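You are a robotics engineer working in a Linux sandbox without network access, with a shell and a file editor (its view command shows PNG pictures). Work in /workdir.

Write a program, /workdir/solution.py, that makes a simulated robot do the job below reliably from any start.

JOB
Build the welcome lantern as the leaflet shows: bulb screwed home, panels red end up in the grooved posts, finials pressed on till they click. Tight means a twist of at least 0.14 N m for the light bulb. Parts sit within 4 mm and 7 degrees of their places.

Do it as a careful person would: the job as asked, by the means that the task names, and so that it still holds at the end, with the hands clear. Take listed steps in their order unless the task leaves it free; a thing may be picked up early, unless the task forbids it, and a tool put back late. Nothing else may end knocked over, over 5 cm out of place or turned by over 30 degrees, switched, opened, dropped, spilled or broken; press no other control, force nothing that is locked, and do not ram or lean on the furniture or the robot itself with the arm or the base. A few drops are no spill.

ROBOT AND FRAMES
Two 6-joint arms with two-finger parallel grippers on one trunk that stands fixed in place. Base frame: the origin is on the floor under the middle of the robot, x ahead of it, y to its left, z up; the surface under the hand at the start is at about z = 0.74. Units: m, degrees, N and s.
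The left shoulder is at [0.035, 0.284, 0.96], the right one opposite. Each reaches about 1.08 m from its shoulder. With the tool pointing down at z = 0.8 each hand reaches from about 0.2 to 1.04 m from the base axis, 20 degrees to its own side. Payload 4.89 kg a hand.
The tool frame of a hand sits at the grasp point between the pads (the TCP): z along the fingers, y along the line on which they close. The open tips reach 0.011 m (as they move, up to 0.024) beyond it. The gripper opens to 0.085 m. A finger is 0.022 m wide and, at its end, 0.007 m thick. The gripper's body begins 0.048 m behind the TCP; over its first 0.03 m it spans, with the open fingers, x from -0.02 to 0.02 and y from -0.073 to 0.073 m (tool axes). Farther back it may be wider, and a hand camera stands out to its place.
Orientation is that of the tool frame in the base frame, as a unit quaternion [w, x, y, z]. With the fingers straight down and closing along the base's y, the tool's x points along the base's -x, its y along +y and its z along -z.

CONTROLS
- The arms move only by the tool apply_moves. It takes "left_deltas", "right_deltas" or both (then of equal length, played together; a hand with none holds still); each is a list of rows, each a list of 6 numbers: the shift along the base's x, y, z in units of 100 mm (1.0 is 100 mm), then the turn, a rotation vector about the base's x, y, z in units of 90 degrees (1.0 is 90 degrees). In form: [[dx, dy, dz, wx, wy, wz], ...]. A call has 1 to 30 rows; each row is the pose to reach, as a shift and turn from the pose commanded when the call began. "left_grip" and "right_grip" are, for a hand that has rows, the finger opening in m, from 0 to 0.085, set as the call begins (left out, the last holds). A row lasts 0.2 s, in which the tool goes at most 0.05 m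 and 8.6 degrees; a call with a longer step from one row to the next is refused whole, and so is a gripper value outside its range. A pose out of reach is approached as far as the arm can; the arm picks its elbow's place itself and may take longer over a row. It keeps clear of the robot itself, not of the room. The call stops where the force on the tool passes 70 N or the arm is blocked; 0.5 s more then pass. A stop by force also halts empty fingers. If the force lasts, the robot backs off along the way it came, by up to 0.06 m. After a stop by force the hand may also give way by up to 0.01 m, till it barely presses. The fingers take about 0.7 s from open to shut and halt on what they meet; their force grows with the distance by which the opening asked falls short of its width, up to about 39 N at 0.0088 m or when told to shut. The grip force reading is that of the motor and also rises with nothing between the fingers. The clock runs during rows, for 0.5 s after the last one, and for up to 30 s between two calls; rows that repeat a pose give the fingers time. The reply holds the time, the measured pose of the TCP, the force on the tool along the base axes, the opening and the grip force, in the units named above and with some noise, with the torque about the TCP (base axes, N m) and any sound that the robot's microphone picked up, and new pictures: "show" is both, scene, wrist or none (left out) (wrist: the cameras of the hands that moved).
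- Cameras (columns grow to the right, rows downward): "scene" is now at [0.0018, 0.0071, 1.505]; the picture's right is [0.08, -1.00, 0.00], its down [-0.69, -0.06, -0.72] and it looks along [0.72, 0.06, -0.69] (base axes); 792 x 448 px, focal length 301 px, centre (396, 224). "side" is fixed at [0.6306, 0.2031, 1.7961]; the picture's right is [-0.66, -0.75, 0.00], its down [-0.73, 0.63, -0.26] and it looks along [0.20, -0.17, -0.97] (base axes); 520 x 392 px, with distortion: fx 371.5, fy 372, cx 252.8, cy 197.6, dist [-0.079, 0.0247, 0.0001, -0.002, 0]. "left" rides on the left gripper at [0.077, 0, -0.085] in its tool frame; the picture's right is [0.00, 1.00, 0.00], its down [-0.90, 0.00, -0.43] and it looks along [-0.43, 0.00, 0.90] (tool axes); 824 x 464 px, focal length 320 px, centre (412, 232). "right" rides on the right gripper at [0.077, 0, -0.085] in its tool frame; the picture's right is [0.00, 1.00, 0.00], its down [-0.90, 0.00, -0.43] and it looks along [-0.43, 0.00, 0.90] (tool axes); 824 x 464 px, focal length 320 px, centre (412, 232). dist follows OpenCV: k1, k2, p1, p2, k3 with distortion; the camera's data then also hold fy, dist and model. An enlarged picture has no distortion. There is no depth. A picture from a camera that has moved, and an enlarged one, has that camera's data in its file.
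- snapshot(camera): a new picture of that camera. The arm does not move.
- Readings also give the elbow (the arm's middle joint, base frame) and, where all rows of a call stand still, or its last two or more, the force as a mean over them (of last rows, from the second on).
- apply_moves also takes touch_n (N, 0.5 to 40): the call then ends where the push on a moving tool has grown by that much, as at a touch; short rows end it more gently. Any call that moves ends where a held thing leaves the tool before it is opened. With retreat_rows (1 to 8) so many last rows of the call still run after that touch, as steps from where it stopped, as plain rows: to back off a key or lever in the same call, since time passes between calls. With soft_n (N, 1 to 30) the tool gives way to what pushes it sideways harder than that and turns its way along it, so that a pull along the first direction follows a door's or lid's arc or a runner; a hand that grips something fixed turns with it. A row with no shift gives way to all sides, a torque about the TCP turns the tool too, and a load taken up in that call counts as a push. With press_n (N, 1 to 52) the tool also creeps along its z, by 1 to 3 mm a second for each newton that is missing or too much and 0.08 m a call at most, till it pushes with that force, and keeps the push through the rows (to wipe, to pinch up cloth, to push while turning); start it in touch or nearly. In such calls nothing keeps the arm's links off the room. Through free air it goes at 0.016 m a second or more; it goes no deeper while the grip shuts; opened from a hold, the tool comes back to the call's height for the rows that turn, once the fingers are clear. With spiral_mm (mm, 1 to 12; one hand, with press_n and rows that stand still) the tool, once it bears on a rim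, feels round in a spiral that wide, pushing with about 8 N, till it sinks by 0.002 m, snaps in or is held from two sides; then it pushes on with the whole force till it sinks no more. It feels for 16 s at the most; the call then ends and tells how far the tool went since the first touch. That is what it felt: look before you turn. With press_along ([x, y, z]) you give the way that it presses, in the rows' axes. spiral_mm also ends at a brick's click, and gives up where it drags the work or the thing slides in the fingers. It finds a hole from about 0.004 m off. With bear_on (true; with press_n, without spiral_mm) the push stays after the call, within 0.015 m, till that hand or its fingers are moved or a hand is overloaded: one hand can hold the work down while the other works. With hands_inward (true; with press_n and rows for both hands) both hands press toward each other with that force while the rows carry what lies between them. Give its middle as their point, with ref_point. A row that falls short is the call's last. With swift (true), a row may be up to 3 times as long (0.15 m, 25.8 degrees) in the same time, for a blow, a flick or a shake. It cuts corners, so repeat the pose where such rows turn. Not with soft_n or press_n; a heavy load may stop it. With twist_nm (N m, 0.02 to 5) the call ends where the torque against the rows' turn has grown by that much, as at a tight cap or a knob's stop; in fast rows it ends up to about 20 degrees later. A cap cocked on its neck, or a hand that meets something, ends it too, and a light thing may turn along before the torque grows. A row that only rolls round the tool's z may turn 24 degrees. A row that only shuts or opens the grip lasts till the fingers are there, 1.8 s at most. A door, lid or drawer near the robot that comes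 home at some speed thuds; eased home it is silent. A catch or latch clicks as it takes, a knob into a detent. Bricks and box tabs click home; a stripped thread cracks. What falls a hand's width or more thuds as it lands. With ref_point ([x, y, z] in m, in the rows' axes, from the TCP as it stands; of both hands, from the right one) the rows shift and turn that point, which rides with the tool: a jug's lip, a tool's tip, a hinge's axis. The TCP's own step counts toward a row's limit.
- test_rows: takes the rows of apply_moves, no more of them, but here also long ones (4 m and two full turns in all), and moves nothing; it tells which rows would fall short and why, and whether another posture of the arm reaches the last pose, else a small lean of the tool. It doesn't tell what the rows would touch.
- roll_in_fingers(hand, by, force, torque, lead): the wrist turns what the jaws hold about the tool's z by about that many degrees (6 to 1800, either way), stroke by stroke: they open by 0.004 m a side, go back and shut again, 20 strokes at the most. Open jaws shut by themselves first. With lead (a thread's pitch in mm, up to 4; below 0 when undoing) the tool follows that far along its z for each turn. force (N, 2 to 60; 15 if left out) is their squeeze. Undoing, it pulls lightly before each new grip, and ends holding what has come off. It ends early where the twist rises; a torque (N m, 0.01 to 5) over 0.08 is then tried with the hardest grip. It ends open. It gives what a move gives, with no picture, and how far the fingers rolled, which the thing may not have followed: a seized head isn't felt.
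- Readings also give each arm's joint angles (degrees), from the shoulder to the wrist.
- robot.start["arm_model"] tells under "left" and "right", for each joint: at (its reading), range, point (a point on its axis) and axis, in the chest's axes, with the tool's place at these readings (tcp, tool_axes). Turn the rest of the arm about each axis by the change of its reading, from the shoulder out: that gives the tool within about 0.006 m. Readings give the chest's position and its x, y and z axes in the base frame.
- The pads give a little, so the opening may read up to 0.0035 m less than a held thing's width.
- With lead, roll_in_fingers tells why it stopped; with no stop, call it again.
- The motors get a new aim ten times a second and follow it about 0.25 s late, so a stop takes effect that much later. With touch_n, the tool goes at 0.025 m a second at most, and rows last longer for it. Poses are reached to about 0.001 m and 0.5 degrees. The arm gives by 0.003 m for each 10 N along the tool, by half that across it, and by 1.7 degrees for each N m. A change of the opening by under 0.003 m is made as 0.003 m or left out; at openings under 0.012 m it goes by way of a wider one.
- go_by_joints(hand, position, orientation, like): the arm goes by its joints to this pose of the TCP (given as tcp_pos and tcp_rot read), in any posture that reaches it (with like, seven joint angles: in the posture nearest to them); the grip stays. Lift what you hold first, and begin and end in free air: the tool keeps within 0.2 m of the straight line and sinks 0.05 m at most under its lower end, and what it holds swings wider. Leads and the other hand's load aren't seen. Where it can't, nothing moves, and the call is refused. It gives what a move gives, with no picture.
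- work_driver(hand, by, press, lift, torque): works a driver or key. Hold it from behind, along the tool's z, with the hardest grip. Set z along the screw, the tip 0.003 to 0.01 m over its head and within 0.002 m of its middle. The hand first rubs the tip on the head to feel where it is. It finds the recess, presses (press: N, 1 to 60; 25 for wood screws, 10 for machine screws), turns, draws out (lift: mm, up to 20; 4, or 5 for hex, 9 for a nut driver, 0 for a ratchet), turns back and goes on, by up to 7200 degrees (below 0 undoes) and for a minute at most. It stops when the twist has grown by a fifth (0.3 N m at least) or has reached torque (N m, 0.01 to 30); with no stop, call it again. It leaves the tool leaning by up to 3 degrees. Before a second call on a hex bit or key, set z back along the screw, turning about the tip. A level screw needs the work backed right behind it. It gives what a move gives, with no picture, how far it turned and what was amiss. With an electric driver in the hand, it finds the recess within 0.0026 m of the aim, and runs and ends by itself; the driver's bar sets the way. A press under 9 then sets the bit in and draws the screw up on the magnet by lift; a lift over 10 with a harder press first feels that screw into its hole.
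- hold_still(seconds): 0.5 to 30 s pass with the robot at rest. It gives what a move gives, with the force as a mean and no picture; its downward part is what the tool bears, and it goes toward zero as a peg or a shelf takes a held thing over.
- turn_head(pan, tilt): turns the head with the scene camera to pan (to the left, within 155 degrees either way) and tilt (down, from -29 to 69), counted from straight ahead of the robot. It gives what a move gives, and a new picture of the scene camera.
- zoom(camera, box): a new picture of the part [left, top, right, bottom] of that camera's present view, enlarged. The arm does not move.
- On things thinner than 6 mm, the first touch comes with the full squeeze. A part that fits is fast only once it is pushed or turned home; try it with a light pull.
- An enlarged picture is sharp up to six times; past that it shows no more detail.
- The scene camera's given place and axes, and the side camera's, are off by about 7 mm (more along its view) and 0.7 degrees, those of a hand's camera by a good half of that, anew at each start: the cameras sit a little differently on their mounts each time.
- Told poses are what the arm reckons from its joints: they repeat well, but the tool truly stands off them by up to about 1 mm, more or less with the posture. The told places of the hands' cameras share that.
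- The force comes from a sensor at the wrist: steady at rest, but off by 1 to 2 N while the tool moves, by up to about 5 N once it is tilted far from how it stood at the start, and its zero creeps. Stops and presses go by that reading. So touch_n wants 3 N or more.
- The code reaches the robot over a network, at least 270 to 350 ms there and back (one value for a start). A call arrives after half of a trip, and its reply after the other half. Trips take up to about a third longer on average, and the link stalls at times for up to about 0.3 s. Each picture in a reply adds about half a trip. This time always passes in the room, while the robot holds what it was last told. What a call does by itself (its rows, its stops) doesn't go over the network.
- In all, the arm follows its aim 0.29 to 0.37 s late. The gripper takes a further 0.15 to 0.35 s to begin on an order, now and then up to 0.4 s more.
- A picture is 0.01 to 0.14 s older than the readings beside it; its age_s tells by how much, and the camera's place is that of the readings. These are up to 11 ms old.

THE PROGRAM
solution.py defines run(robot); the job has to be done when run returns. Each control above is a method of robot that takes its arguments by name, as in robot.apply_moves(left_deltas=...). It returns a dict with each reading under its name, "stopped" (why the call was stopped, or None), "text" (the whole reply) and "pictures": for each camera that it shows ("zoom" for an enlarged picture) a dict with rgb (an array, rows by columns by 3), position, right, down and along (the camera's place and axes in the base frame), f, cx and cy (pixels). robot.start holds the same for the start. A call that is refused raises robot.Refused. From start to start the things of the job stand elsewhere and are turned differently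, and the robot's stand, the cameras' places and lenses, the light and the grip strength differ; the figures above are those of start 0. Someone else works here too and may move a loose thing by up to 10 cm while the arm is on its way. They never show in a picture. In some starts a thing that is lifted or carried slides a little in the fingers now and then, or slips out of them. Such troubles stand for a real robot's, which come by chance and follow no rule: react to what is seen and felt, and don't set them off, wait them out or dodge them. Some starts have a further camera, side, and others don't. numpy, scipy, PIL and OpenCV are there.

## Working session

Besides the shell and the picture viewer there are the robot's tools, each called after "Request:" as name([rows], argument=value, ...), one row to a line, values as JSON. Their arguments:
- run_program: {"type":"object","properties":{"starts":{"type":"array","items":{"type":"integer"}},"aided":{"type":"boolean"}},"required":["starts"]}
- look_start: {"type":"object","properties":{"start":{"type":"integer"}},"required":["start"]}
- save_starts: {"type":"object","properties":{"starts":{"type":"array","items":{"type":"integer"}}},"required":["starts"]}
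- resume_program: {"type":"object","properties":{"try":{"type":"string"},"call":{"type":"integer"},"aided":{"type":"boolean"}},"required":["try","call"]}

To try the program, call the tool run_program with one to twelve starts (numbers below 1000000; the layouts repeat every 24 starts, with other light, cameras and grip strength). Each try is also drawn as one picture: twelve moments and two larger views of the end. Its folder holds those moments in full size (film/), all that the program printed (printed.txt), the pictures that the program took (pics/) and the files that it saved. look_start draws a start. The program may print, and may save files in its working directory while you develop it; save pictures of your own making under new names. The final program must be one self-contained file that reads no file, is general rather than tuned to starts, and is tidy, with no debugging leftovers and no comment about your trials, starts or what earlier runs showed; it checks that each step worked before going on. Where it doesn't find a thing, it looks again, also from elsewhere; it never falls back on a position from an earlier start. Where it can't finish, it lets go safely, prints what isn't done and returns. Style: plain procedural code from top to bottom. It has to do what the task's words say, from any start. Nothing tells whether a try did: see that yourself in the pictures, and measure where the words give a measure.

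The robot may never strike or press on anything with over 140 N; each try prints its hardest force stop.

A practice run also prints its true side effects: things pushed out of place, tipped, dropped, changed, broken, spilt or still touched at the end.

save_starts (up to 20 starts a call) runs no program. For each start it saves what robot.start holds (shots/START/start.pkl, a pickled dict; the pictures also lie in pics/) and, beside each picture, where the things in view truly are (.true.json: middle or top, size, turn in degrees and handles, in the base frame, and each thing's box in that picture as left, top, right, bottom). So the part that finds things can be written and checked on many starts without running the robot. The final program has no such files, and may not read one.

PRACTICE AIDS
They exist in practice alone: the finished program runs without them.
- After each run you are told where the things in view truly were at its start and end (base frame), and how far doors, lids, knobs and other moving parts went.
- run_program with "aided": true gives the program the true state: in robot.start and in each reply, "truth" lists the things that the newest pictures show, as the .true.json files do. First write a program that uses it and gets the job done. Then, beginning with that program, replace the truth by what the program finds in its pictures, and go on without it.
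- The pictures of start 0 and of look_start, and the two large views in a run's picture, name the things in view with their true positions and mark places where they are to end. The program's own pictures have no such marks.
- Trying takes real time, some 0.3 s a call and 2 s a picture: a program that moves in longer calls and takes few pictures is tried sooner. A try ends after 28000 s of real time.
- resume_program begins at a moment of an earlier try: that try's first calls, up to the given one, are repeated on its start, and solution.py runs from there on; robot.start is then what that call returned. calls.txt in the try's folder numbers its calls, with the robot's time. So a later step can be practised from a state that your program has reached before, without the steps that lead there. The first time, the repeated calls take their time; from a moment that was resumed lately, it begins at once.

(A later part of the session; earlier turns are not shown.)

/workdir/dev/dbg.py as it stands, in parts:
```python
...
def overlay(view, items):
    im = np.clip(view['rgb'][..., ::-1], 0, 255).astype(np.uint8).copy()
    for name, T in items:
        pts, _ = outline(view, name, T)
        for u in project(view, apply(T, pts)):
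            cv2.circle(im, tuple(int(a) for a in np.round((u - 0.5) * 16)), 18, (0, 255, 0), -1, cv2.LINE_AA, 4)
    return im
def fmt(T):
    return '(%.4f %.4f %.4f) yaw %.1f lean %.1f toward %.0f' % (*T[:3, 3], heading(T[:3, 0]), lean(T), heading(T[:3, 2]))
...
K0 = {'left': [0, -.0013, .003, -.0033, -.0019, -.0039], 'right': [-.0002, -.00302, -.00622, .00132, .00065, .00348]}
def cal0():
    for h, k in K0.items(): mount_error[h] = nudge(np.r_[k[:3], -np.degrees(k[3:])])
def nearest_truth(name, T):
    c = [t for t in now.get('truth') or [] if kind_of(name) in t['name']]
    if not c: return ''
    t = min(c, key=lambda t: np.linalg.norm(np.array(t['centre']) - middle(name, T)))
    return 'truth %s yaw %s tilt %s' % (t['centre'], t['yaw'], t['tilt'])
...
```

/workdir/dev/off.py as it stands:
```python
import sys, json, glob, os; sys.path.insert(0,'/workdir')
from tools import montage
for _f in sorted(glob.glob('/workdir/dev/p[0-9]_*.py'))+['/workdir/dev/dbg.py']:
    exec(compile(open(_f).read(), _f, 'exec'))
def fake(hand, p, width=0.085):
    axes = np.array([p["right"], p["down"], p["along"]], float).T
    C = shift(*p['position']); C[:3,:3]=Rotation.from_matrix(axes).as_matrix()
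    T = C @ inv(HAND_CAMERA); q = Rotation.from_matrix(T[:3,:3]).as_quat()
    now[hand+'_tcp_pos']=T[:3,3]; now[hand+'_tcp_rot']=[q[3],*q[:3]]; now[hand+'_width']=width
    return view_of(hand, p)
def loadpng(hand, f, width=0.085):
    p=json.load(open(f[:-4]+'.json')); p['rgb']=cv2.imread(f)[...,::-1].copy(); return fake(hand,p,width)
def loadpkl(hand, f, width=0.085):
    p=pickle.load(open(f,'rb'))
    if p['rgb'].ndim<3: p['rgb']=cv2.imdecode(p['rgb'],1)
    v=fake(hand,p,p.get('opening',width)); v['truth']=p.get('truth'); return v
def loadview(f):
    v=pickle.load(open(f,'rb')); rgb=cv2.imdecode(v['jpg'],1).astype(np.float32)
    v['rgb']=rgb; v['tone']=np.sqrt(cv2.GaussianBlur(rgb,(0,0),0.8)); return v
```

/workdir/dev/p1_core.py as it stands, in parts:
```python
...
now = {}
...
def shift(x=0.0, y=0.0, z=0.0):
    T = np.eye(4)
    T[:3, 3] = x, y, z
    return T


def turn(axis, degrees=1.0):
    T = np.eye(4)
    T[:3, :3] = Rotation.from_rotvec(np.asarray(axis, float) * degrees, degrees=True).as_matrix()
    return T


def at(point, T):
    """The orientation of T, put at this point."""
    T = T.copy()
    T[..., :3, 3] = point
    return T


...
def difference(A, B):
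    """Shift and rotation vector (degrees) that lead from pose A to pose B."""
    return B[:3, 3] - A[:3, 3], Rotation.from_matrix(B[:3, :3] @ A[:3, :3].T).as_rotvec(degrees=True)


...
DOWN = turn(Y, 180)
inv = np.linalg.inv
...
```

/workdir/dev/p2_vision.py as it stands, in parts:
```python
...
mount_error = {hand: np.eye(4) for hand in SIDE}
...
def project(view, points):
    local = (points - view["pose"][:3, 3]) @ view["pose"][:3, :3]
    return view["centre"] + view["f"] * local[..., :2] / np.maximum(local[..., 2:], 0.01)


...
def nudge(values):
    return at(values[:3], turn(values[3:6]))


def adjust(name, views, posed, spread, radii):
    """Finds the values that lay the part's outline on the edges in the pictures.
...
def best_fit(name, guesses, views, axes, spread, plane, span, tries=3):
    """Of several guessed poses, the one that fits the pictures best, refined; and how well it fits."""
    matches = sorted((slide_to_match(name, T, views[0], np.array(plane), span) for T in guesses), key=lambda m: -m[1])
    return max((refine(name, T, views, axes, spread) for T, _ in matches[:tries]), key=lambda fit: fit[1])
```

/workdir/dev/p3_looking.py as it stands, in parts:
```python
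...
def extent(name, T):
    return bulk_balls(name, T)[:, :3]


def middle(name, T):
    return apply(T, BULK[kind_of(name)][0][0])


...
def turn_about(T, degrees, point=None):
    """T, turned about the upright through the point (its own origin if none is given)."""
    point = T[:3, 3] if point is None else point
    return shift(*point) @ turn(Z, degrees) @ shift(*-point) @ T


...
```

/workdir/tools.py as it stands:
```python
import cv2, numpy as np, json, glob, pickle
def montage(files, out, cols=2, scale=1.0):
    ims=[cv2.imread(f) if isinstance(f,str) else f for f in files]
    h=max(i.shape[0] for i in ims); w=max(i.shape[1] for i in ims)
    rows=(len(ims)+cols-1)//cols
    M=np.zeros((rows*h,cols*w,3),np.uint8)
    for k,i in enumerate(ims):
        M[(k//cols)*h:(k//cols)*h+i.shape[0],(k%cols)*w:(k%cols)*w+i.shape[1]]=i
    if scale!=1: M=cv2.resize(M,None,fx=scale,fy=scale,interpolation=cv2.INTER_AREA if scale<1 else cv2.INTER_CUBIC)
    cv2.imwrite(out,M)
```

Request:
run_program(starts=[0], aided=true)

```text
start 0: the program ran to its end; ended at 1235 s after 470 calls; force stops 0; side effects: wl finial2 on the floor; wl panel4 on the floor; picture: runs/013_start0/film.png
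truly, at the start (base frame, m): lantern base middle [0.751, -0.001, 0.768], turned -118.0 degrees; brass ring middle [0.634, -0.237, 0.747], turned -141.0 degrees; grooved post middle [0.871, 0.448, 0.828], turned -89.0 degrees; silk panel middle [0.863, -0.199, 0.809], turned -2.0 degrees; grooved post middle [0.872, 0.398, 0.828], turned 1.0 degrees; silk panel middle [0.861, -0.249, 0.809], turned -2.0 degrees; grooved post middle [0.873, 0.348, 0.828], turned -89.0 degrees; silk panel middle [0.859, -0.298, 0.809], turned -2.0 degrees; grooved post middle [0.874, 0.298, 0.828], turned 91.0 degrees; silk panel middle [0.857, -0.343, 0.809], turned -2.0 degrees; top frame middle [0.695, 0.281, 0.758], turned -96.0 degrees; light bulb middle [0.933, 0.158, 0.756], turned 88.0 degrees; brass finial middle [0.726, 0.149, 0.749], turned -85.0 degrees; brass finial middle [1.037, 0.008, 0.749], turned 134.0 degrees; brass finial middle [0.651, -0.135, 0.749], turned -126.0 degrees; brass finial middle [0.64, -0.329, 0.749], turned -75.0 degrees
truly, at the end (base frame, m): lantern base middle [0.68, 0.001, 0.768], turned -112.0 degrees; brass ring middle [0.683, 0.0, 0.777], turned -112.0 degrees; grooved post middle [0.746, 0.117, 0.75], turned 68.0 degrees; silk panel middle [0.861, -0.199, 0.809], turned 0.0 degrees; grooved post middle [0.663, 0.069, 0.78], turned -108.0 degrees; silk panel middle [0.619, 0.03, 0.848], turned 64.0 degrees; grooved post middle [0.603, -0.033, 0.837], turned -22.0 degrees; silk panel middle [0.628, 0.028, 0.845], turned 65.0 degrees; grooved post middle [0.752, 0.032, 0.836], turned 158.0 degrees; silk panel middle [0.509, -0.131, 0.002], turned -165.0 degrees; top frame middle [0.695, 0.281, 0.758], turned -96.0 degrees; light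 bulb middle [0.833, -0.016, 0.756], turned -155.0 degrees; brass finial middle [0.74, 0.155, 0.75], turned 20.0 degrees; brass finial middle [0.457, 0.271, 0.009], turned -62.0 degrees; brass finial middle [0.634, -0.127, 0.749], turned 156.0 degrees; brass finial middle [0.638, 0.017, 0.779], turned 98.0 degrees
TROUBLE post 2 the post does not go into its place
TROUBLE post 3 the post does not go into its place
TROUBLE panel 1 the panel does not go into its place
TROUBLE panel 2 the panel does not go into its place
TROUBLE panel 3 the panel is not where it was seen
TROUBLE frame the frame is not where it was seen
TROUBLE finial 1 the finial is not where it was seen
TROUBLE finial 2 the finial slipped out of the fingers
TROUBLE finial 3 the finial is not where it was seen
```

```bash
cd /workdir && grep -v "^post\|^panel\|^finial" runs/013_start0/log.txt | cut -c1-230 | head -120
```

```text
bulb (0.9330 0.1580 0.7605) yaw 0.0 lean 72.0 toward 0
frame (0.6950 0.2810 0.7620) yaw -96.0 lean 0.0 toward 0
ring (0.6340 -0.2370 0.7400) yaw -141.0 lean 0.0 toward 0
base (0.7510 -0.0010 0.7700) yaw -118.0 lean 0.0 toward 0
spacer (0.6950 0.2810 0.7400) yaw -96.0 lean 0.0 toward 0
leaflet (1.0800 0.0000 0.7400) yaw 0.0 lean 29.0 toward 0
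  1 t  19 cal view left (0.7500 -0.0016 0.7734) yaw -117.8 lean 0.4 toward 130 share 0.84 truth [0.751, -0.001, 0.768] yaw -118.0 tilt 0
  2 t  24 cal view left (0.7503 -0.0001 0.7732) yaw -117.8 lean 0.4 toward 46 share 0.88 truth [0.751, -0.001, 0.768] yaw -118.0 tilt 0
  3 t  31 cal view left (0.7511 -0.0020 0.7733) yaw -117.8 lean 0.3 toward -152 share 0.85 truth [0.751, -0.001, 0.768] yaw -118.0 tilt 0
  4 t  34 cal view left (0.7513 -0.0018 0.7724) yaw -117.8 lean 0.5 toward 178 share 0.93 truth [0.751, -0.001, 0.768] yaw -118.0 tilt 0
calibrated left [-9.0000e-03 -5.0000e-04  2.7000e-03  3.3930e-01  2.2243e+00 -1.3415e+00
 -0.0000e+00  1.0000e-04  2.7788e+00] 0.8704466121661081
  5 t  45 cal view right (0.7565 -0.0015 0.7688) yaw -117.7 lean 0.4 toward -47 share 0.75 truth [0.751, -0.001, 0.768] yaw -118.0 tilt 0
  6 t  50 cal view right (0.7522 0.0054 0.7690) yaw -118.1 lean 0.3 toward 36 share 0.81 truth [0.751, -0.001, 0.768] yaw -118.0 tilt 0
  7 t  53 cal view right (0.7551 0.0042 0.7687) yaw -117.9 lean 0.4 toward -14 share 0.84 truth [0.751, -0.001, 0.768] yaw -118.0 tilt 0
  8 t  56 cal view right (0.7582 0.0017 0.7675) yaw -117.8 lean 0.3 toward -94 share 0.91 truth [0.751, -0.001, 0.768] yaw -118.0 tilt 0
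calibrated right [-1.1500e-02 -2.4000e-03 -6.2000e-03 -6.5000e-02  2.5531e+00 -2.0792e+00
 -0.0000e+00  6.0000e-04  6.1330e-01] 0.8280644041471479
base spot [6.80000000e-01 5.55111512e-16 7.40000000e-01]
  9 t  67 examine base left (0.7513 -0.0030 0.7700) yaw -115.6 lean 0.0 toward 0 share 0.72 truth [0.751, -0.001, 0.768] yaw -118.0 tilt 0
   grip base left (0.7513 -0.0030 0.7989) yaw 0.0 lean 0.0 toward 180
   closed on base 0.0255 38.1 [-1.1  3.9  1.2] off [-0.0001  0.0015  0.0004]
   set down base (0.6800 0.0000 0.7700) yaw -114.6 lean 0.0 toward 0 left 0.001
 10 t  96 moved base left (0.6799 0.0003 0.7700) yaw -109.1 lean 0.0 toward 0 share 0.89 truth [0.68, 0.0, 0.768] yaw -112.0 tilt 0
===== ring
 11 t 106 examine ring right (0.6341 -0.2408 0.7400) yaw -140.1 lean 0.0 toward 0 share 0.73 truth [0.634, -0.237, 0.747] yaw -141.0 tilt 0
   grip ring right (0.6341 -0.2408 0.7631) yaw 0.0 lean 0.0 toward 180
   closed on ring 0.0475 38.6 [-0.1 -1.2  0.3] off [-0.0001  0.     -0.0001]
 12 t 125 check base right (0.6811 -0.0012 0.7700) yaw -109.6 lean 0.0 toward 0 share 0.57 truth [0.68, 0.0, 0.768] yaw -112.0 tilt 0
 13 t 125 held ring right (0.6861 0.0045 0.8018) yaw -109.2 lean 0.7 toward -166 share 0.27 truth [0.679, 0.0, 0.816] yaw -111.0 tilt 0
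    in-hand change [-7.2 -0.1  7.4] [ 0.1 -0.7 -0. ]
   lowered ring left -0.0002 [ 0.4 -0.9  0.7]
===== bulb
 14 t 153 examine bulb left (0.9377 0.1460 0.7605) yaw -58.3 lean 72.0 toward -58 share 0.55 truth [0.933, 0.158, 0.756] yaw 88.0 tilt 72
 15 t 159 examine bulb left (0.9420 0.1483 0.7605) yaw -58.7 lean 72.0 toward -59 share 0.68 truth [0.933, 0.158, 0.756] yaw 88.0 tilt 72
   grip bulb left (0.9404 0.1509 0.7723) yaw 121.3 lean 15.0 toward 121
   closed on bulb 0.04 38.8 [0.  0.8 1.1] off [-0. -0.  0.]
   set down bulb (0.6800 0.4200 0.7605) yaw 179.3 lean 72.0 toward -180 left -0.0001
 16 t 193 examine bulb left (0.6805 0.4125 0.7605) yaw -178.2 lean 72.0 toward -178 share 0.65 truth [0.694, 0.417, 0.756] yaw -49.0 tilt 72
   grip bulb left (0.6733 0.4123 0.7723) yaw 1.8 lean 37.5 toward -178
   closed on bulb 0.04 38.3 [-2.8  1.2 -0.5] off [-0.0001  0.      0.0007]
 17 t 213 check base left (0.6799 0.0006 0.7700) yaw -110.3 lean 0.0 toward 0 share 0.76 truth [0.68, 0.0, 0.768] yaw -112.0 tilt 0
 18 t 213 held bulb left (0.6804 -0.0015 0.8527) yaw -154.8 lean 3.3 toward 28 share 0.50 truth [0.68, 0.0, 0.845] yaw -4.0 tilt 7
    in-hand change [-3.6 -0.1  5.5] [-0.   3.2  0. ]
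   lowered bulb left 0.0004 [ 0.9 -1.4  2.1]
rolled t 242.1 pos [0.6796, 0.0002, 0.842] F [-0.2, 0.5, 0.3] T [-0.07, -0.03, 0.01] w 0.0 gf 31.8 ['fingers rolled: 0.0', 'strokes: 0', 'stopped: the jaws are shut, and hold nothing']
===== post 0
 19 t 248 examine post 0 left (0.8704 0.2978 0.8920) yaw 93.1 lean 1.3 toward 158 share 0.80 truth [0.874, 0.298, 0.828] yaw 91.0 tilt 0
   grip post 0 left (0.8705 0.2977 0.8885) yaw -86.9 lean 1.3 toward 158
   closed on post 0 0.02 38.9 [0.2 0.7 0.1] off [-0.0003  0.0012  0.0009]
 20 t 268 check base left (0.6814 -0.0005 0.7700) yaw -110.2 lean 0.0 toward 0 share 0.39 truth [0.68, 0.0, 0.768] yaw -112.0 tilt 0
 21 t 268 held post 0 left (0.7479 0.0339 0.9313) yaw 158.9 lean 12.8 toward -21 share 0.35 truth [0.749, 0.033, 0.864] yaw 160.0 tilt 1
    in-hand change [ 3.   0.1 -3.4] [-0.1 12.9  0.2]
   lowered post 0 left 0.0145 [0.1 0.9 0.7]
   spiral t 292.0 pos [0.7534, 0.0297, 0.8946] F [-0.7, 0.5, 1.9] T [-0.1, -0.03, 0.01] w 0.02 gf 38.8 ['the left tool went since the first touch: [0.0022, -0.0029, -0.0157]', 'stopped in row 3 (left hand): it sank and bears again
   after spiral [ 0.0025 -0.0033 -0.001 ]
===== post 1
 22 t 301 examine post 1 left (0.8694 0.3478 0.8920) yaw -86.6 lean 1.3 toward 168 share 0.91 truth [0.873, 0.348, 0.828] yaw -89.0 tilt 0
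   grip post 1 left (0.8695 0.3478 0.8885) yaw -86.6 lean 1.3 toward 168
   closed on post 1 0.02 39.1 [0.  0.8 0.2] off [-0.0001  0.0003  0.0001]
 23 t 322 check base left (0.6789 0.0016 0.7700) yaw -109.6 lean 0.0 toward 0 share 0.64 truth [0.68, 0.0, 0.768] yaw -112.0 tilt 0
 24 t 322 held post 1 left (0.6050 -0.0306 0.9345) yaw -20.1 lean 4.3 toward -19 share 0.39 truth [0.608, -0.032, 0.865] yaw -20.0 tilt 1
    in-hand change [ 4.8  0.4 -5.8] [ 0.1  4.  -0.1]
   lowered post 1 left -0.0004 [0.2 1.  0.6]
===== post 2
 25 t 342 examine post 2 left (0.8749 0.3989 0.8920) yaw 3.2 lean 1.2 toward 4 share 0.93 truth [0.872, 0.398, 0.828] yaw 1.0 tilt 0
   grip post 2 left (0.8748 0.3989 0.8884) yaw 93.2 lean 1.2 toward 4
   closed on post 2 0.02 38.5 [-0.2  0.4  0.1] off [-0.0001 -0.0002 -0.0002]
 26 t 361 check base left (0.6790 0.0027 0.7700) yaw -109.3 lean 0.0 toward 0 share 0.58 truth [0.68, 0.0, 0.768] yaw -112.0 tilt 0
 27 t 361 held post 2 left (0.6421 0.0726 0.9318) yaw -109.2 lean 0.5 toward 128 share 0.38 truth [0.644, 0.072, 0.864] yaw -109.0 tilt 0
    in-hand change [ 3.  -0.1 -4. ] [ 0.2 -0.5 -0.1]
   lowered post 2 left 0.0149 [-0.3  0.7  1.2]
   spiral t 387.2 pos [0.6449, 0.0732, 0.9104] F [-0.8, -1.2, 7.9] T [-0.31, 0.06, -0.02] w 0.02 gf 39.2 ['the left tool went since the first touch: [0.0, 0.0007, -0.0011]']
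   after spiral [-0.0004  0.0004  0.0138]
 28 t 389 check base left (0.6790 0.0029 0.7700) yaw -109.6 lean 0.0 toward 0 share 0.61 truth [0.68, 0.0, 0.768] yaw -112.0 tilt 0
 29 t 389 held post 2 left (0.6427 0.0752 0.9289) yaw -108.6 lean 2.9 toward -33 share 0.36 truth [0.643, 0.076, 0.861] yaw -109.0 tilt 2
    in-hand change [ 2.4  0.3 -4.8] [-0.2  2.7 -0. ]
   lowered post 2 left 0.0136 [0.  0.7 1.5]
   spiral t 415.3 pos [0.6461, 0.0741, 0.9091] F [-0.6, -2.0, 7.6] T [-0.39, 0.03, 0.0] w 0.02 gf 39.1 ['the left tool went since the first touch: [-0.0002, 0.0007, -0.0011]']
   after spiral [0.0004 0.0009 0.0125]
 30 t 417 check base left (0.6794 0.0030 0.7700) yaw -109.7 lean 0.0 toward 0 share 0.61 truth [0.68, 0.0, 0.768] yaw -112.0 tilt 0
 31 t 417 held post 2 left (0.6448 0.0753 0.9287) yaw -108.8 lean 11.8 toward -20 share 0.35 truth [0.642, 0.076, 0.863] yaw -109.0 tilt 4
    in-hand change [ 1.4  0.3 -4.2] [ 0.1 11.2 -0.1]
   lowered post 2 left 0.0128 [0.  0.6 0.4]
   spiral t 443.9 pos [0.6467, 0.0734, 0.9082] F [-0.8, -1.3, 8.4] T [-0.28, 0.06, 0.01] w 0.02 gf 39.1 ['the left tool went since the first touch: [0.0002, 0.0004, -0.0011]']
   after spiral [0.0005 0.0001 0.0116]
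 32 t 446 check base left (0.6791 0.0034 0.7700) yaw -109.7 lean 0.0 toward 0 share 0.61 truth [0.68, 0.0, 0.768] yaw -112.0 tilt 0
 33 t 446 held post 2 left (0.6510 0.0728 0.9252) yaw -109.6 lean 3.0 toward 163 share 0.37 truth [0.643, 0.076, 0.864] yaw -110.0 tilt 4
    in-hand change [-5.1  0.1 -0.8] [-0.2 -3.3 -0. ]
   lowered post 2 left 0.0112 [-0.4  0.7  1.2]
   spiral t 472.5 pos [0.6453, 0.0732, 0.9067] F [1.5, -1.6, 6.5] T [-0.33, -0.14, -0.01] w 0.02 gf 39.1 ['the left tool went since the first touch: [-0.0004, 0.0, -0.0012]']
   after spiral [-0.0005 -0.0005  0.0101]
TROUBLE post 2 the post does not go into its place  0.1
right_joint angles: [-27.6, -8.2, 0.0, 106.9, 98.8, 90.2, -27.7]
right_elbow: [0.009, -0.3859, 1.381]
left joints allow a turn about the tool's z of: [170.0, -170.0]
chest position: [0.0, 0.0001, 0.9599]
chest axes: [[1.0, 0.0, 0.0], [0.0, 1.0, 0.0], [0.0, 0.0, 1.0]]
head pan, tilt: [4.6, 43.9]
[([0.871, 0.448, 0.828], -89.0, 0), ([0.663, 0.049, 0.78], -93.0, 90), ([0.608, -0.031, 0.836], -19.0, 0), ([0.751, 0.031, 0.836], 158.0, 0)]
===== post 3
 34 t 489 examine post 3 left (0.8712 0.4450 0.8920) yaw -86.9 lean 1.2 toward -86 share 0.96 truth [0.871, 0.448, 0.828] yaw -89.0 tilt 0
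   grip post 3 left (0.8712 0.4451 0.8884) yaw 3.1 lean 1.2 toward -86
   closed on post 3 0.02 38.1 [0.2 1.  0.3] off [0.0002 0.0002 0.    ]
 35 t 509 check base left (0.6792 0.0034 0.7700) yaw -109.7 lean 0.0 toward 0 share 0.58 truth [0.68, 0.0, 0.768] yaw -112.0 tilt 0
 36 t 509 held post 3 left (0.6431 0.0745 0.9308) yaw -109.6 lean 11.6 toward -18 share 0.39 truth [0.646, 0.073, 0.865] yaw -109.0 tilt 0
    in-hand change [ 2.8  0.1 -2.3] [ 0.2 11.7 -0.1]
   lowered post 3 left 0.0149 [0.2 0.6 1.5]
   spiral t 535.6 pos [0.6456, 0.0744, 0.9099] F [1.1, -0.8, 7.8] T [-0.31, 0.04, -0.01] w 0.02 gf 38.8 ['the left tool went since the first touch: [-0.0003, 0.0006, -0.0011]']
   after spiral [-0.0002  0.0006  0.0135]
 37 t 537 check base left (0.6792 0.0033 0.7700) yaw -109.7 lean 0.0 toward 0 share 0.59 truth [0.68, 0.0, 0.768] yaw -112.0 tilt 0
 38 t 537 held post 3 left (0.6419 0.0762 0.9307) yaw -109.3 lean 7.2 toward -20 share 0.34 truth [0.644, 0.076, 0.861] yaw -109.0 tilt 2
    in-hand change [ 4.1 -0.1 -6.2] [-0.   6.8 -0. ]
   lowered post 3 left 0.0136 [0.3 0.4 1.1]
   spiral t 563.9 pos [0.6451, 0.0742, 0.9092] F [1.3, -1.2, 7.1] T [-0.3, -0.04, 0.0] w 0.02 gf 38.6 ['the left tool went since the first touch: [-0.0003, 0.0005, -0.0009]']
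   after spiral [-0.0007  0.0004  0.0128]
 39 t 566 check base left (0.6791 0.0035 0.7700) yaw -109.7 lean 0.0 toward 0 share 0.54 truth [0.68, 0.0, 0.768] yaw -112.0 tilt 0
 40 t 566 held post 3 left (0.6499 0.0736 0.9253) yaw -108.6 lean 6.2 toward 164 share 0.35 truth [0.643, 0.076, 0.862] yaw -109.0 tilt 4
    in-hand change [-4.5  0.1 -1.9] [-0.1 -6.6 -0. ]
   lowered post 3 left 0.0128 [0.1 0.6 0.7]
```

```bash
cd /workdir && cat > dev/t3.py <<'EOF'
exec(open('/workdir/dev/off.py').read())
np.set_printoptions(precision=4, suppress=True, linewidth=200)
for fs in (sorted(glob.glob('runs/013_start0/v00[1-4]*')), sorted(glob.glob('runs/013_start0/v00[5-8]*'))):
    views=[loadview(f) for f in fs]
    for v in views: print(fmt(v['tool']@DOWN), v['f'], v['told'][:3,3])
    B=at((.751,-.001,.77),turn(Z,-118))
    def posed(values):
        error = nudge(values[:6])
        return turn_about(shift(*values[6:8]) @ B, values[8]), [dict(v, pose=v["told"] @ error) for v in views]
    def misses(values):
        T, cameras = posed(values)
        return np.concatenate([(project(c, extent("base", T)) - project(v, extent("base", v["base"]))).ravel() for c, v in zip(cameras, views)])
    s = least_squares(misses, np.zeros(9), x_scale=[0.005] * 3 + [0.4] * 3 + [0.01, 0.01, 5]); print(s.x, s.fun.std())
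    J=s.jac; print('sd', np.sqrt(np.diag(np.linalg.inv(J.T@J)))*np.sqrt(len(s.fun)/32))
    k=np.array(K0[views[0]['hand']]); k=np.r_[k[:3],-np.degrees(k[3:]),0,0,0]; print(k, misses(k).std())
    print(adjust("base", views, lambda v: posed(k + v), [0.003] * 3 + [0.3] * 3 + [0.003] * 2 + [1],(5, 3, 3)))
EOF
python3 dev/t3.py
```

```text
(0.6562 0.0245 0.9385) yaw -15.1 lean 29.8 toward 165 672.5 [0.5514 0.0529 0.9737]
(0.7760 0.0937 0.9385) yaw -104.9 lean 30.1 toward 75 669.1 [0.8037 0.1987 0.9728]
(0.6817 -0.0701 0.9393) yaw 44.8 lean 30.0 toward -135 671.2 [ 0.6052 -0.1471  0.9739]
(0.6560 -0.0264 0.9385) yaw 15.1 lean 30.1 toward -165 583.5 [ 0.5509 -0.0546  0.9728]
[-0.0089 -0.0005  0.0026  0.3289  2.22   -1.3481 -0.      0.0001  2.7777] 0.17241100032825302
sd [ 0.0434  0.0016  0.0017  0.21   10.0139  6.9276  0.0001  0.0002 12.1756]
[ 0.     -0.0013  0.003   0.1891  0.1089  0.2235  0.      0.      0.    ] 0.49552765331634585
(array([ 0.0003,  0.0006, -0.0005,  0.1266, -0.0335, -0.0549, -0.    ,  0.0001,  0.1452]), np.float64(0.86739501968343))
(0.6564 0.0246 0.9376) yaw -14.9 lean 29.9 toward 165 688.5 [0.5508 0.0524 0.9718]
(0.7266 -0.0953 0.9377) yaw 75.1 lean 29.8 toward -105 687.2 [ 0.6986 -0.2008  0.972 ]
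(0.6817 -0.0695 0.9371) yaw 45.0 lean 30.2 toward -135 655.0 [ 0.6049 -0.1469  0.9711]
(0.6575 -0.0258 0.9369) yaw 14.7 lean 29.9 toward -166 580.3 [ 0.5519 -0.0536  0.9716]
[-0.0115 -0.0031 -0.0057 -0.1939  2.569  -2.0621 -0.0001  0.0008  3.4148] 0.45454681470822894
sd [0.0321 0.0016 0.0016 0.2119 7.1048 4.8773 0.0002 0.0002 8.6163]
[-0.0002 -0.003  -0.0062 -0.0756 -0.0372 -0.1994  0.      0.      0.    ] 0.9084125593845878
(array([ 0.0005,  0.0005, -0.0003,  0.0381, -0.0366, -0.0678, -0.0001,  0.0007,  0.187 ]), np.float64(0.8309706055899803))
```

```bash
cd /workdir && cat > dev/t4.py <<'EOF'
exec(open('/workdir/dev/off.py').read())
cal0(); ims=[]
for n in sys.argv[2:]:
    f=glob.glob(f'runs/{sys.argv[1]}/v{int(n):03d}*')[0]; v=loadview(f); h=v['hand']; v['pose']=v['told']@mount_error[h]
    ims.append(v['rgb'][...,::-1].astype(np.uint8)); print(f, v['f'])
montage(ims,'pics/m_a.png',2)
EOF
ls runs/013_start0/ | grep "^v" | sed -n '41,100p' | tr '\n' ' '; python3 dev/t4.py 013_start0 20 21 24 27 18 13
```

```text
v041_checkbase.pkl v042_heldpost3.pkl v043_examinepanel0.pkl v044_checkbase.pkl v045_heldpanel0.pkl v046_examinepanel1.pkl v047_checkbase.pkl v048_heldpanel1.pkl v049_checkbase.pkl v050_heldpanel1.pkl v051_checkbase.pkl v052_heldpanel1.pkl v053_checkbase.pkl v054_heldpanel1.pkl v055_examinepanel2.pkl v056_checkbase.pkl v057_heldpanel2.pkl v058_checkbase.pkl v059_heldpanel2.pkl v060_checkbase.pkl v061_heldpanel2.pkl v062_checkbase.pkl v063_heldpanel2.pkl v064_examinepanel3.pkl v065_examineframe.pkl v066_examinefinial0.pkl v067_examinefinial0.pkl v068_checkbase.pkl v069_heldfinial0.pkl v070_unpressed.pkl v071_pressed.pkl v072_examinefinial1.pkl v073_examinefinial2.pkl v074_examinefinial2.pkl v075_examinefinial3.pkl runs/013_start0/v020_checkbase.pkl 664.3
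runs/013_start0/v021_heldpost0.pkl 587.0
runs/013_start0/v024_heldpost1.pkl 593.5
runs/013_start0/v027_heldpost2.pkl 594.7
runs/013_start0/v018_heldbulb.pkl 841.9
runs/013_start0/v013_heldring.pkl 791.2
```

View /workdir/pics/m_a.png

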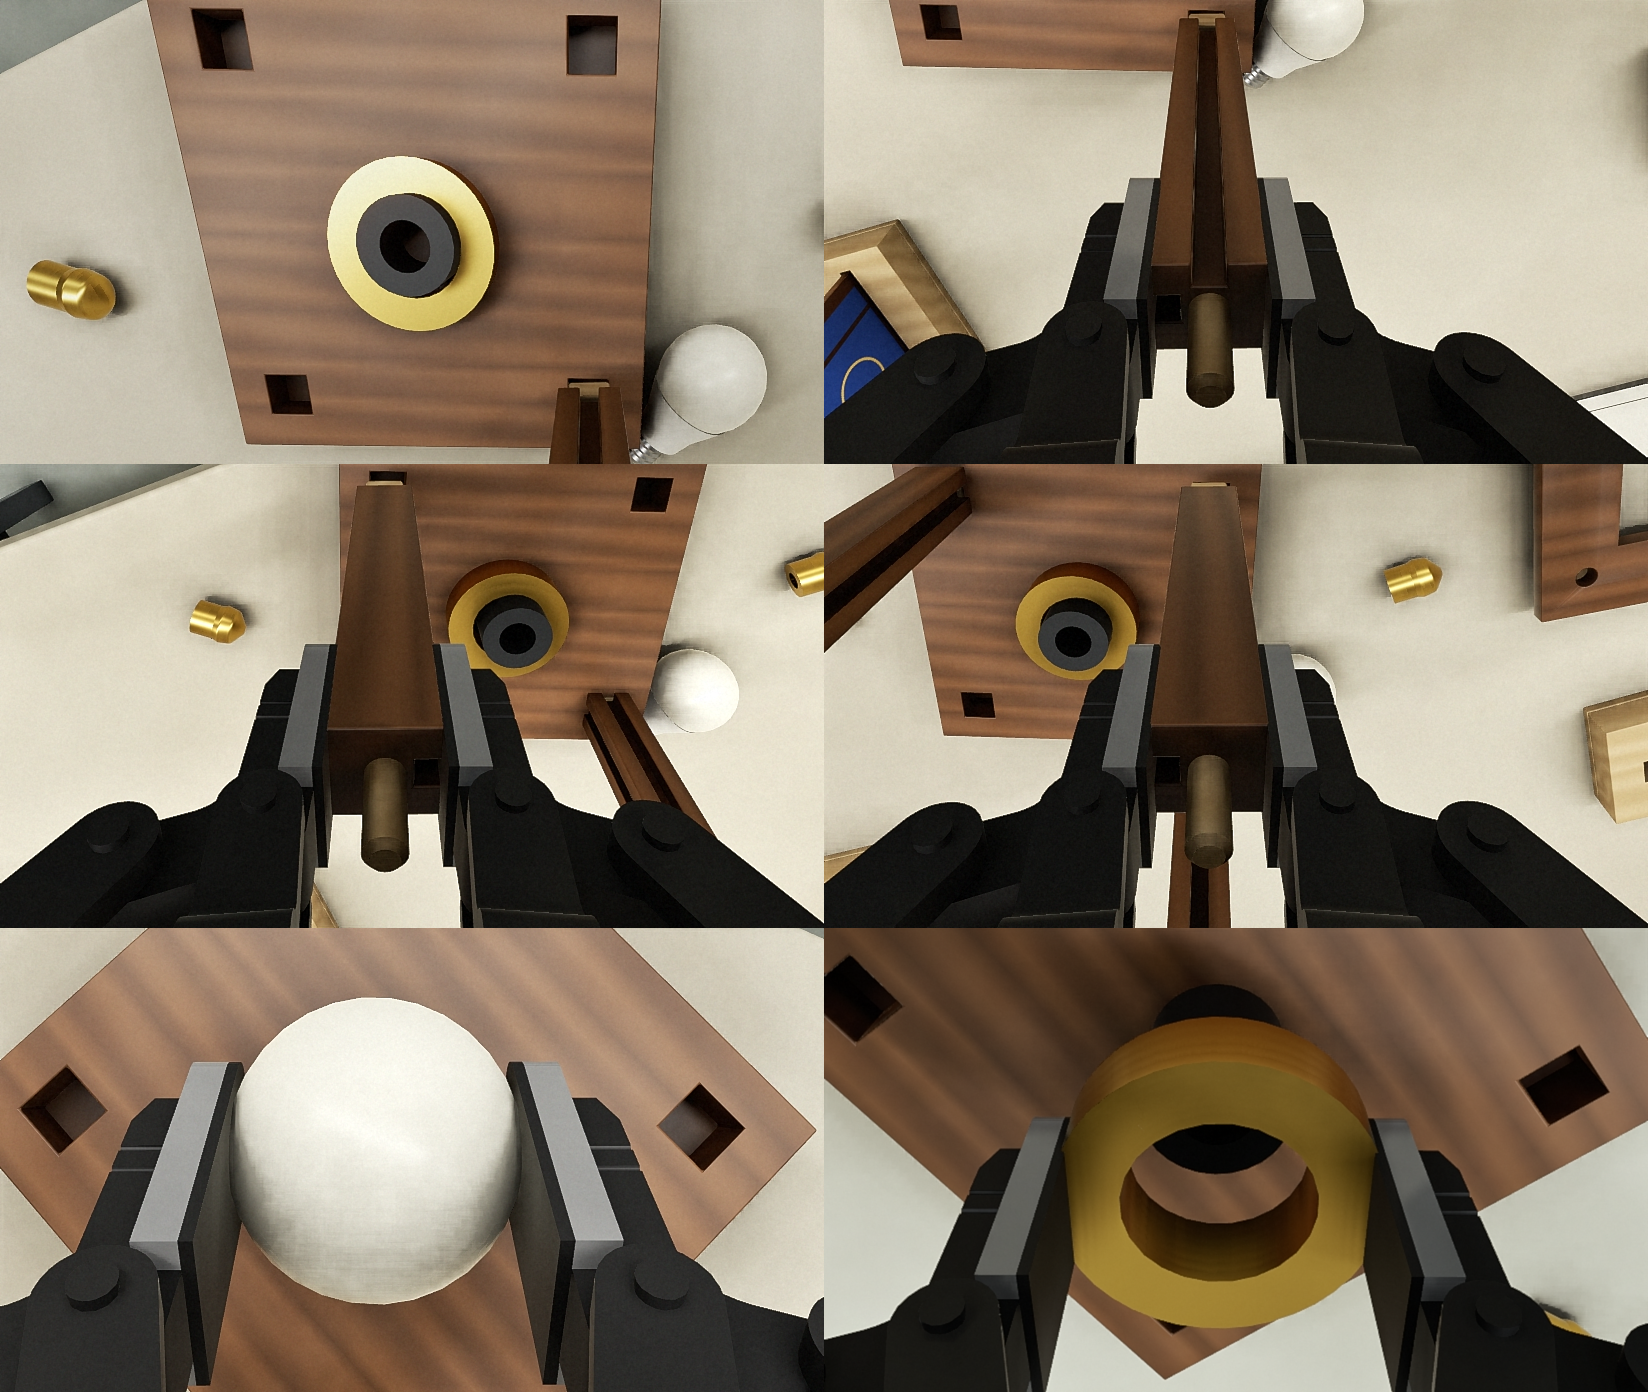

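```bash
cd /workdir && cat > dev/t4.py <<'EOF'
exec(open('/workdir/dev/off.py').read())
np.set_printoptions(precision=4, suppress=True, linewidth=200)
cal0(); ims=[]
for n in sys.argv[2:]:
    f=glob.glob(f'runs/{sys.argv[1]}/v{int(n):03d}*')[0]; v=loadview(f); h=v['hand']; v['pose']=v['told']@mount_error[h]
    name, grip = v['held'][h]; F=v['tool']; T=F@grip; v['around']={}
    pivot = F @ shift(z=0.012)
    guesses = [pivot @ turn(Y, a) @ inv(pivot) @ T for a in (0, -3, 3, -7, 7, -12, 12)]
    seen, share = best_fit(name, guesses, [v], F, (0.003, 0.0005, 0.003, 0.5, 3, 0.7), (F[:3, 0], F[:3, 2]), 0.006)
    d, w = difference(inv(F) @ T, inv(F) @ seen); now['truth']=v['truth']
    print(name, fmt(seen), share.round(2), (d*1000).round(1), w.round(1), middle(name,seen), nearest_truth(name, seen))
    ims.append(overlay(v,[(name,seen)]))
montage(ims,'pics/m_a.png',2)
EOF
python3 dev/t4.py 013_start0 21 24 27 31 45 69
```

```text
post 0 (0.7527 0.0317 0.9256) yaw 159.3 lean 2.1 toward -13 0.83 [-2.2 -0.2  2.3] [ 0.1  2.3 -0.2] [0.7504 0.0323 0.8606] truth [0.749, 0.033, 0.864] yaw 160.0 tilt 1
post 1 (0.6107 -0.0332 0.9268) yaw -20.1 lean 1.3 toward -19 0.93 [-1.4 -0.1  1.8] [-0.   0.9 -0.1] [ 0.6093 -0.0327  0.8619] truth [0.608, -0.032, 0.865] yaw -20.0 tilt 1
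post 2 (0.6457 0.0715 0.9264) yaw -109.4 lean 0.5 toward -24 0.93 [-0.7  0.1  1.4] [-0.2  0.4  0.1] [0.6452 0.0717 0.8614] truth [0.644, 0.072, 0.864] yaw -109.0 tilt 0
post 2 (0.6482 0.0739 0.9252) yaw -108.9 lean 4.3 toward -21 0.91 [-2.3  0.1 -0.7] [0.1 3.8 0. ] [0.6436 0.0756 0.8603] truth [0.642, 0.076, 0.863] yaw -109.0 tilt 4
panel 0 (0.6650 -0.0495 1.0468) yaw -19.3 lean 2.0 toward 159 0.88 [-5.1 -0.1 -6.1] [ 0.  -2.2 -0.1] [ 0.667  -0.0503  0.9829] truth [0.669, -0.051, 0.977] yaw -19.0 tilt 1
finial 0 (0.6066 -0.0296 0.9335) yaw 160.9 lean 3.2 toward -16 0.82 [ 1.9  0.1 -0.8] [0.  3.2 0.1] [ 0.6073 -0.0298  0.9455] truth [0.607, -0.03, 0.944] yaw -40.0 tilt 3
```

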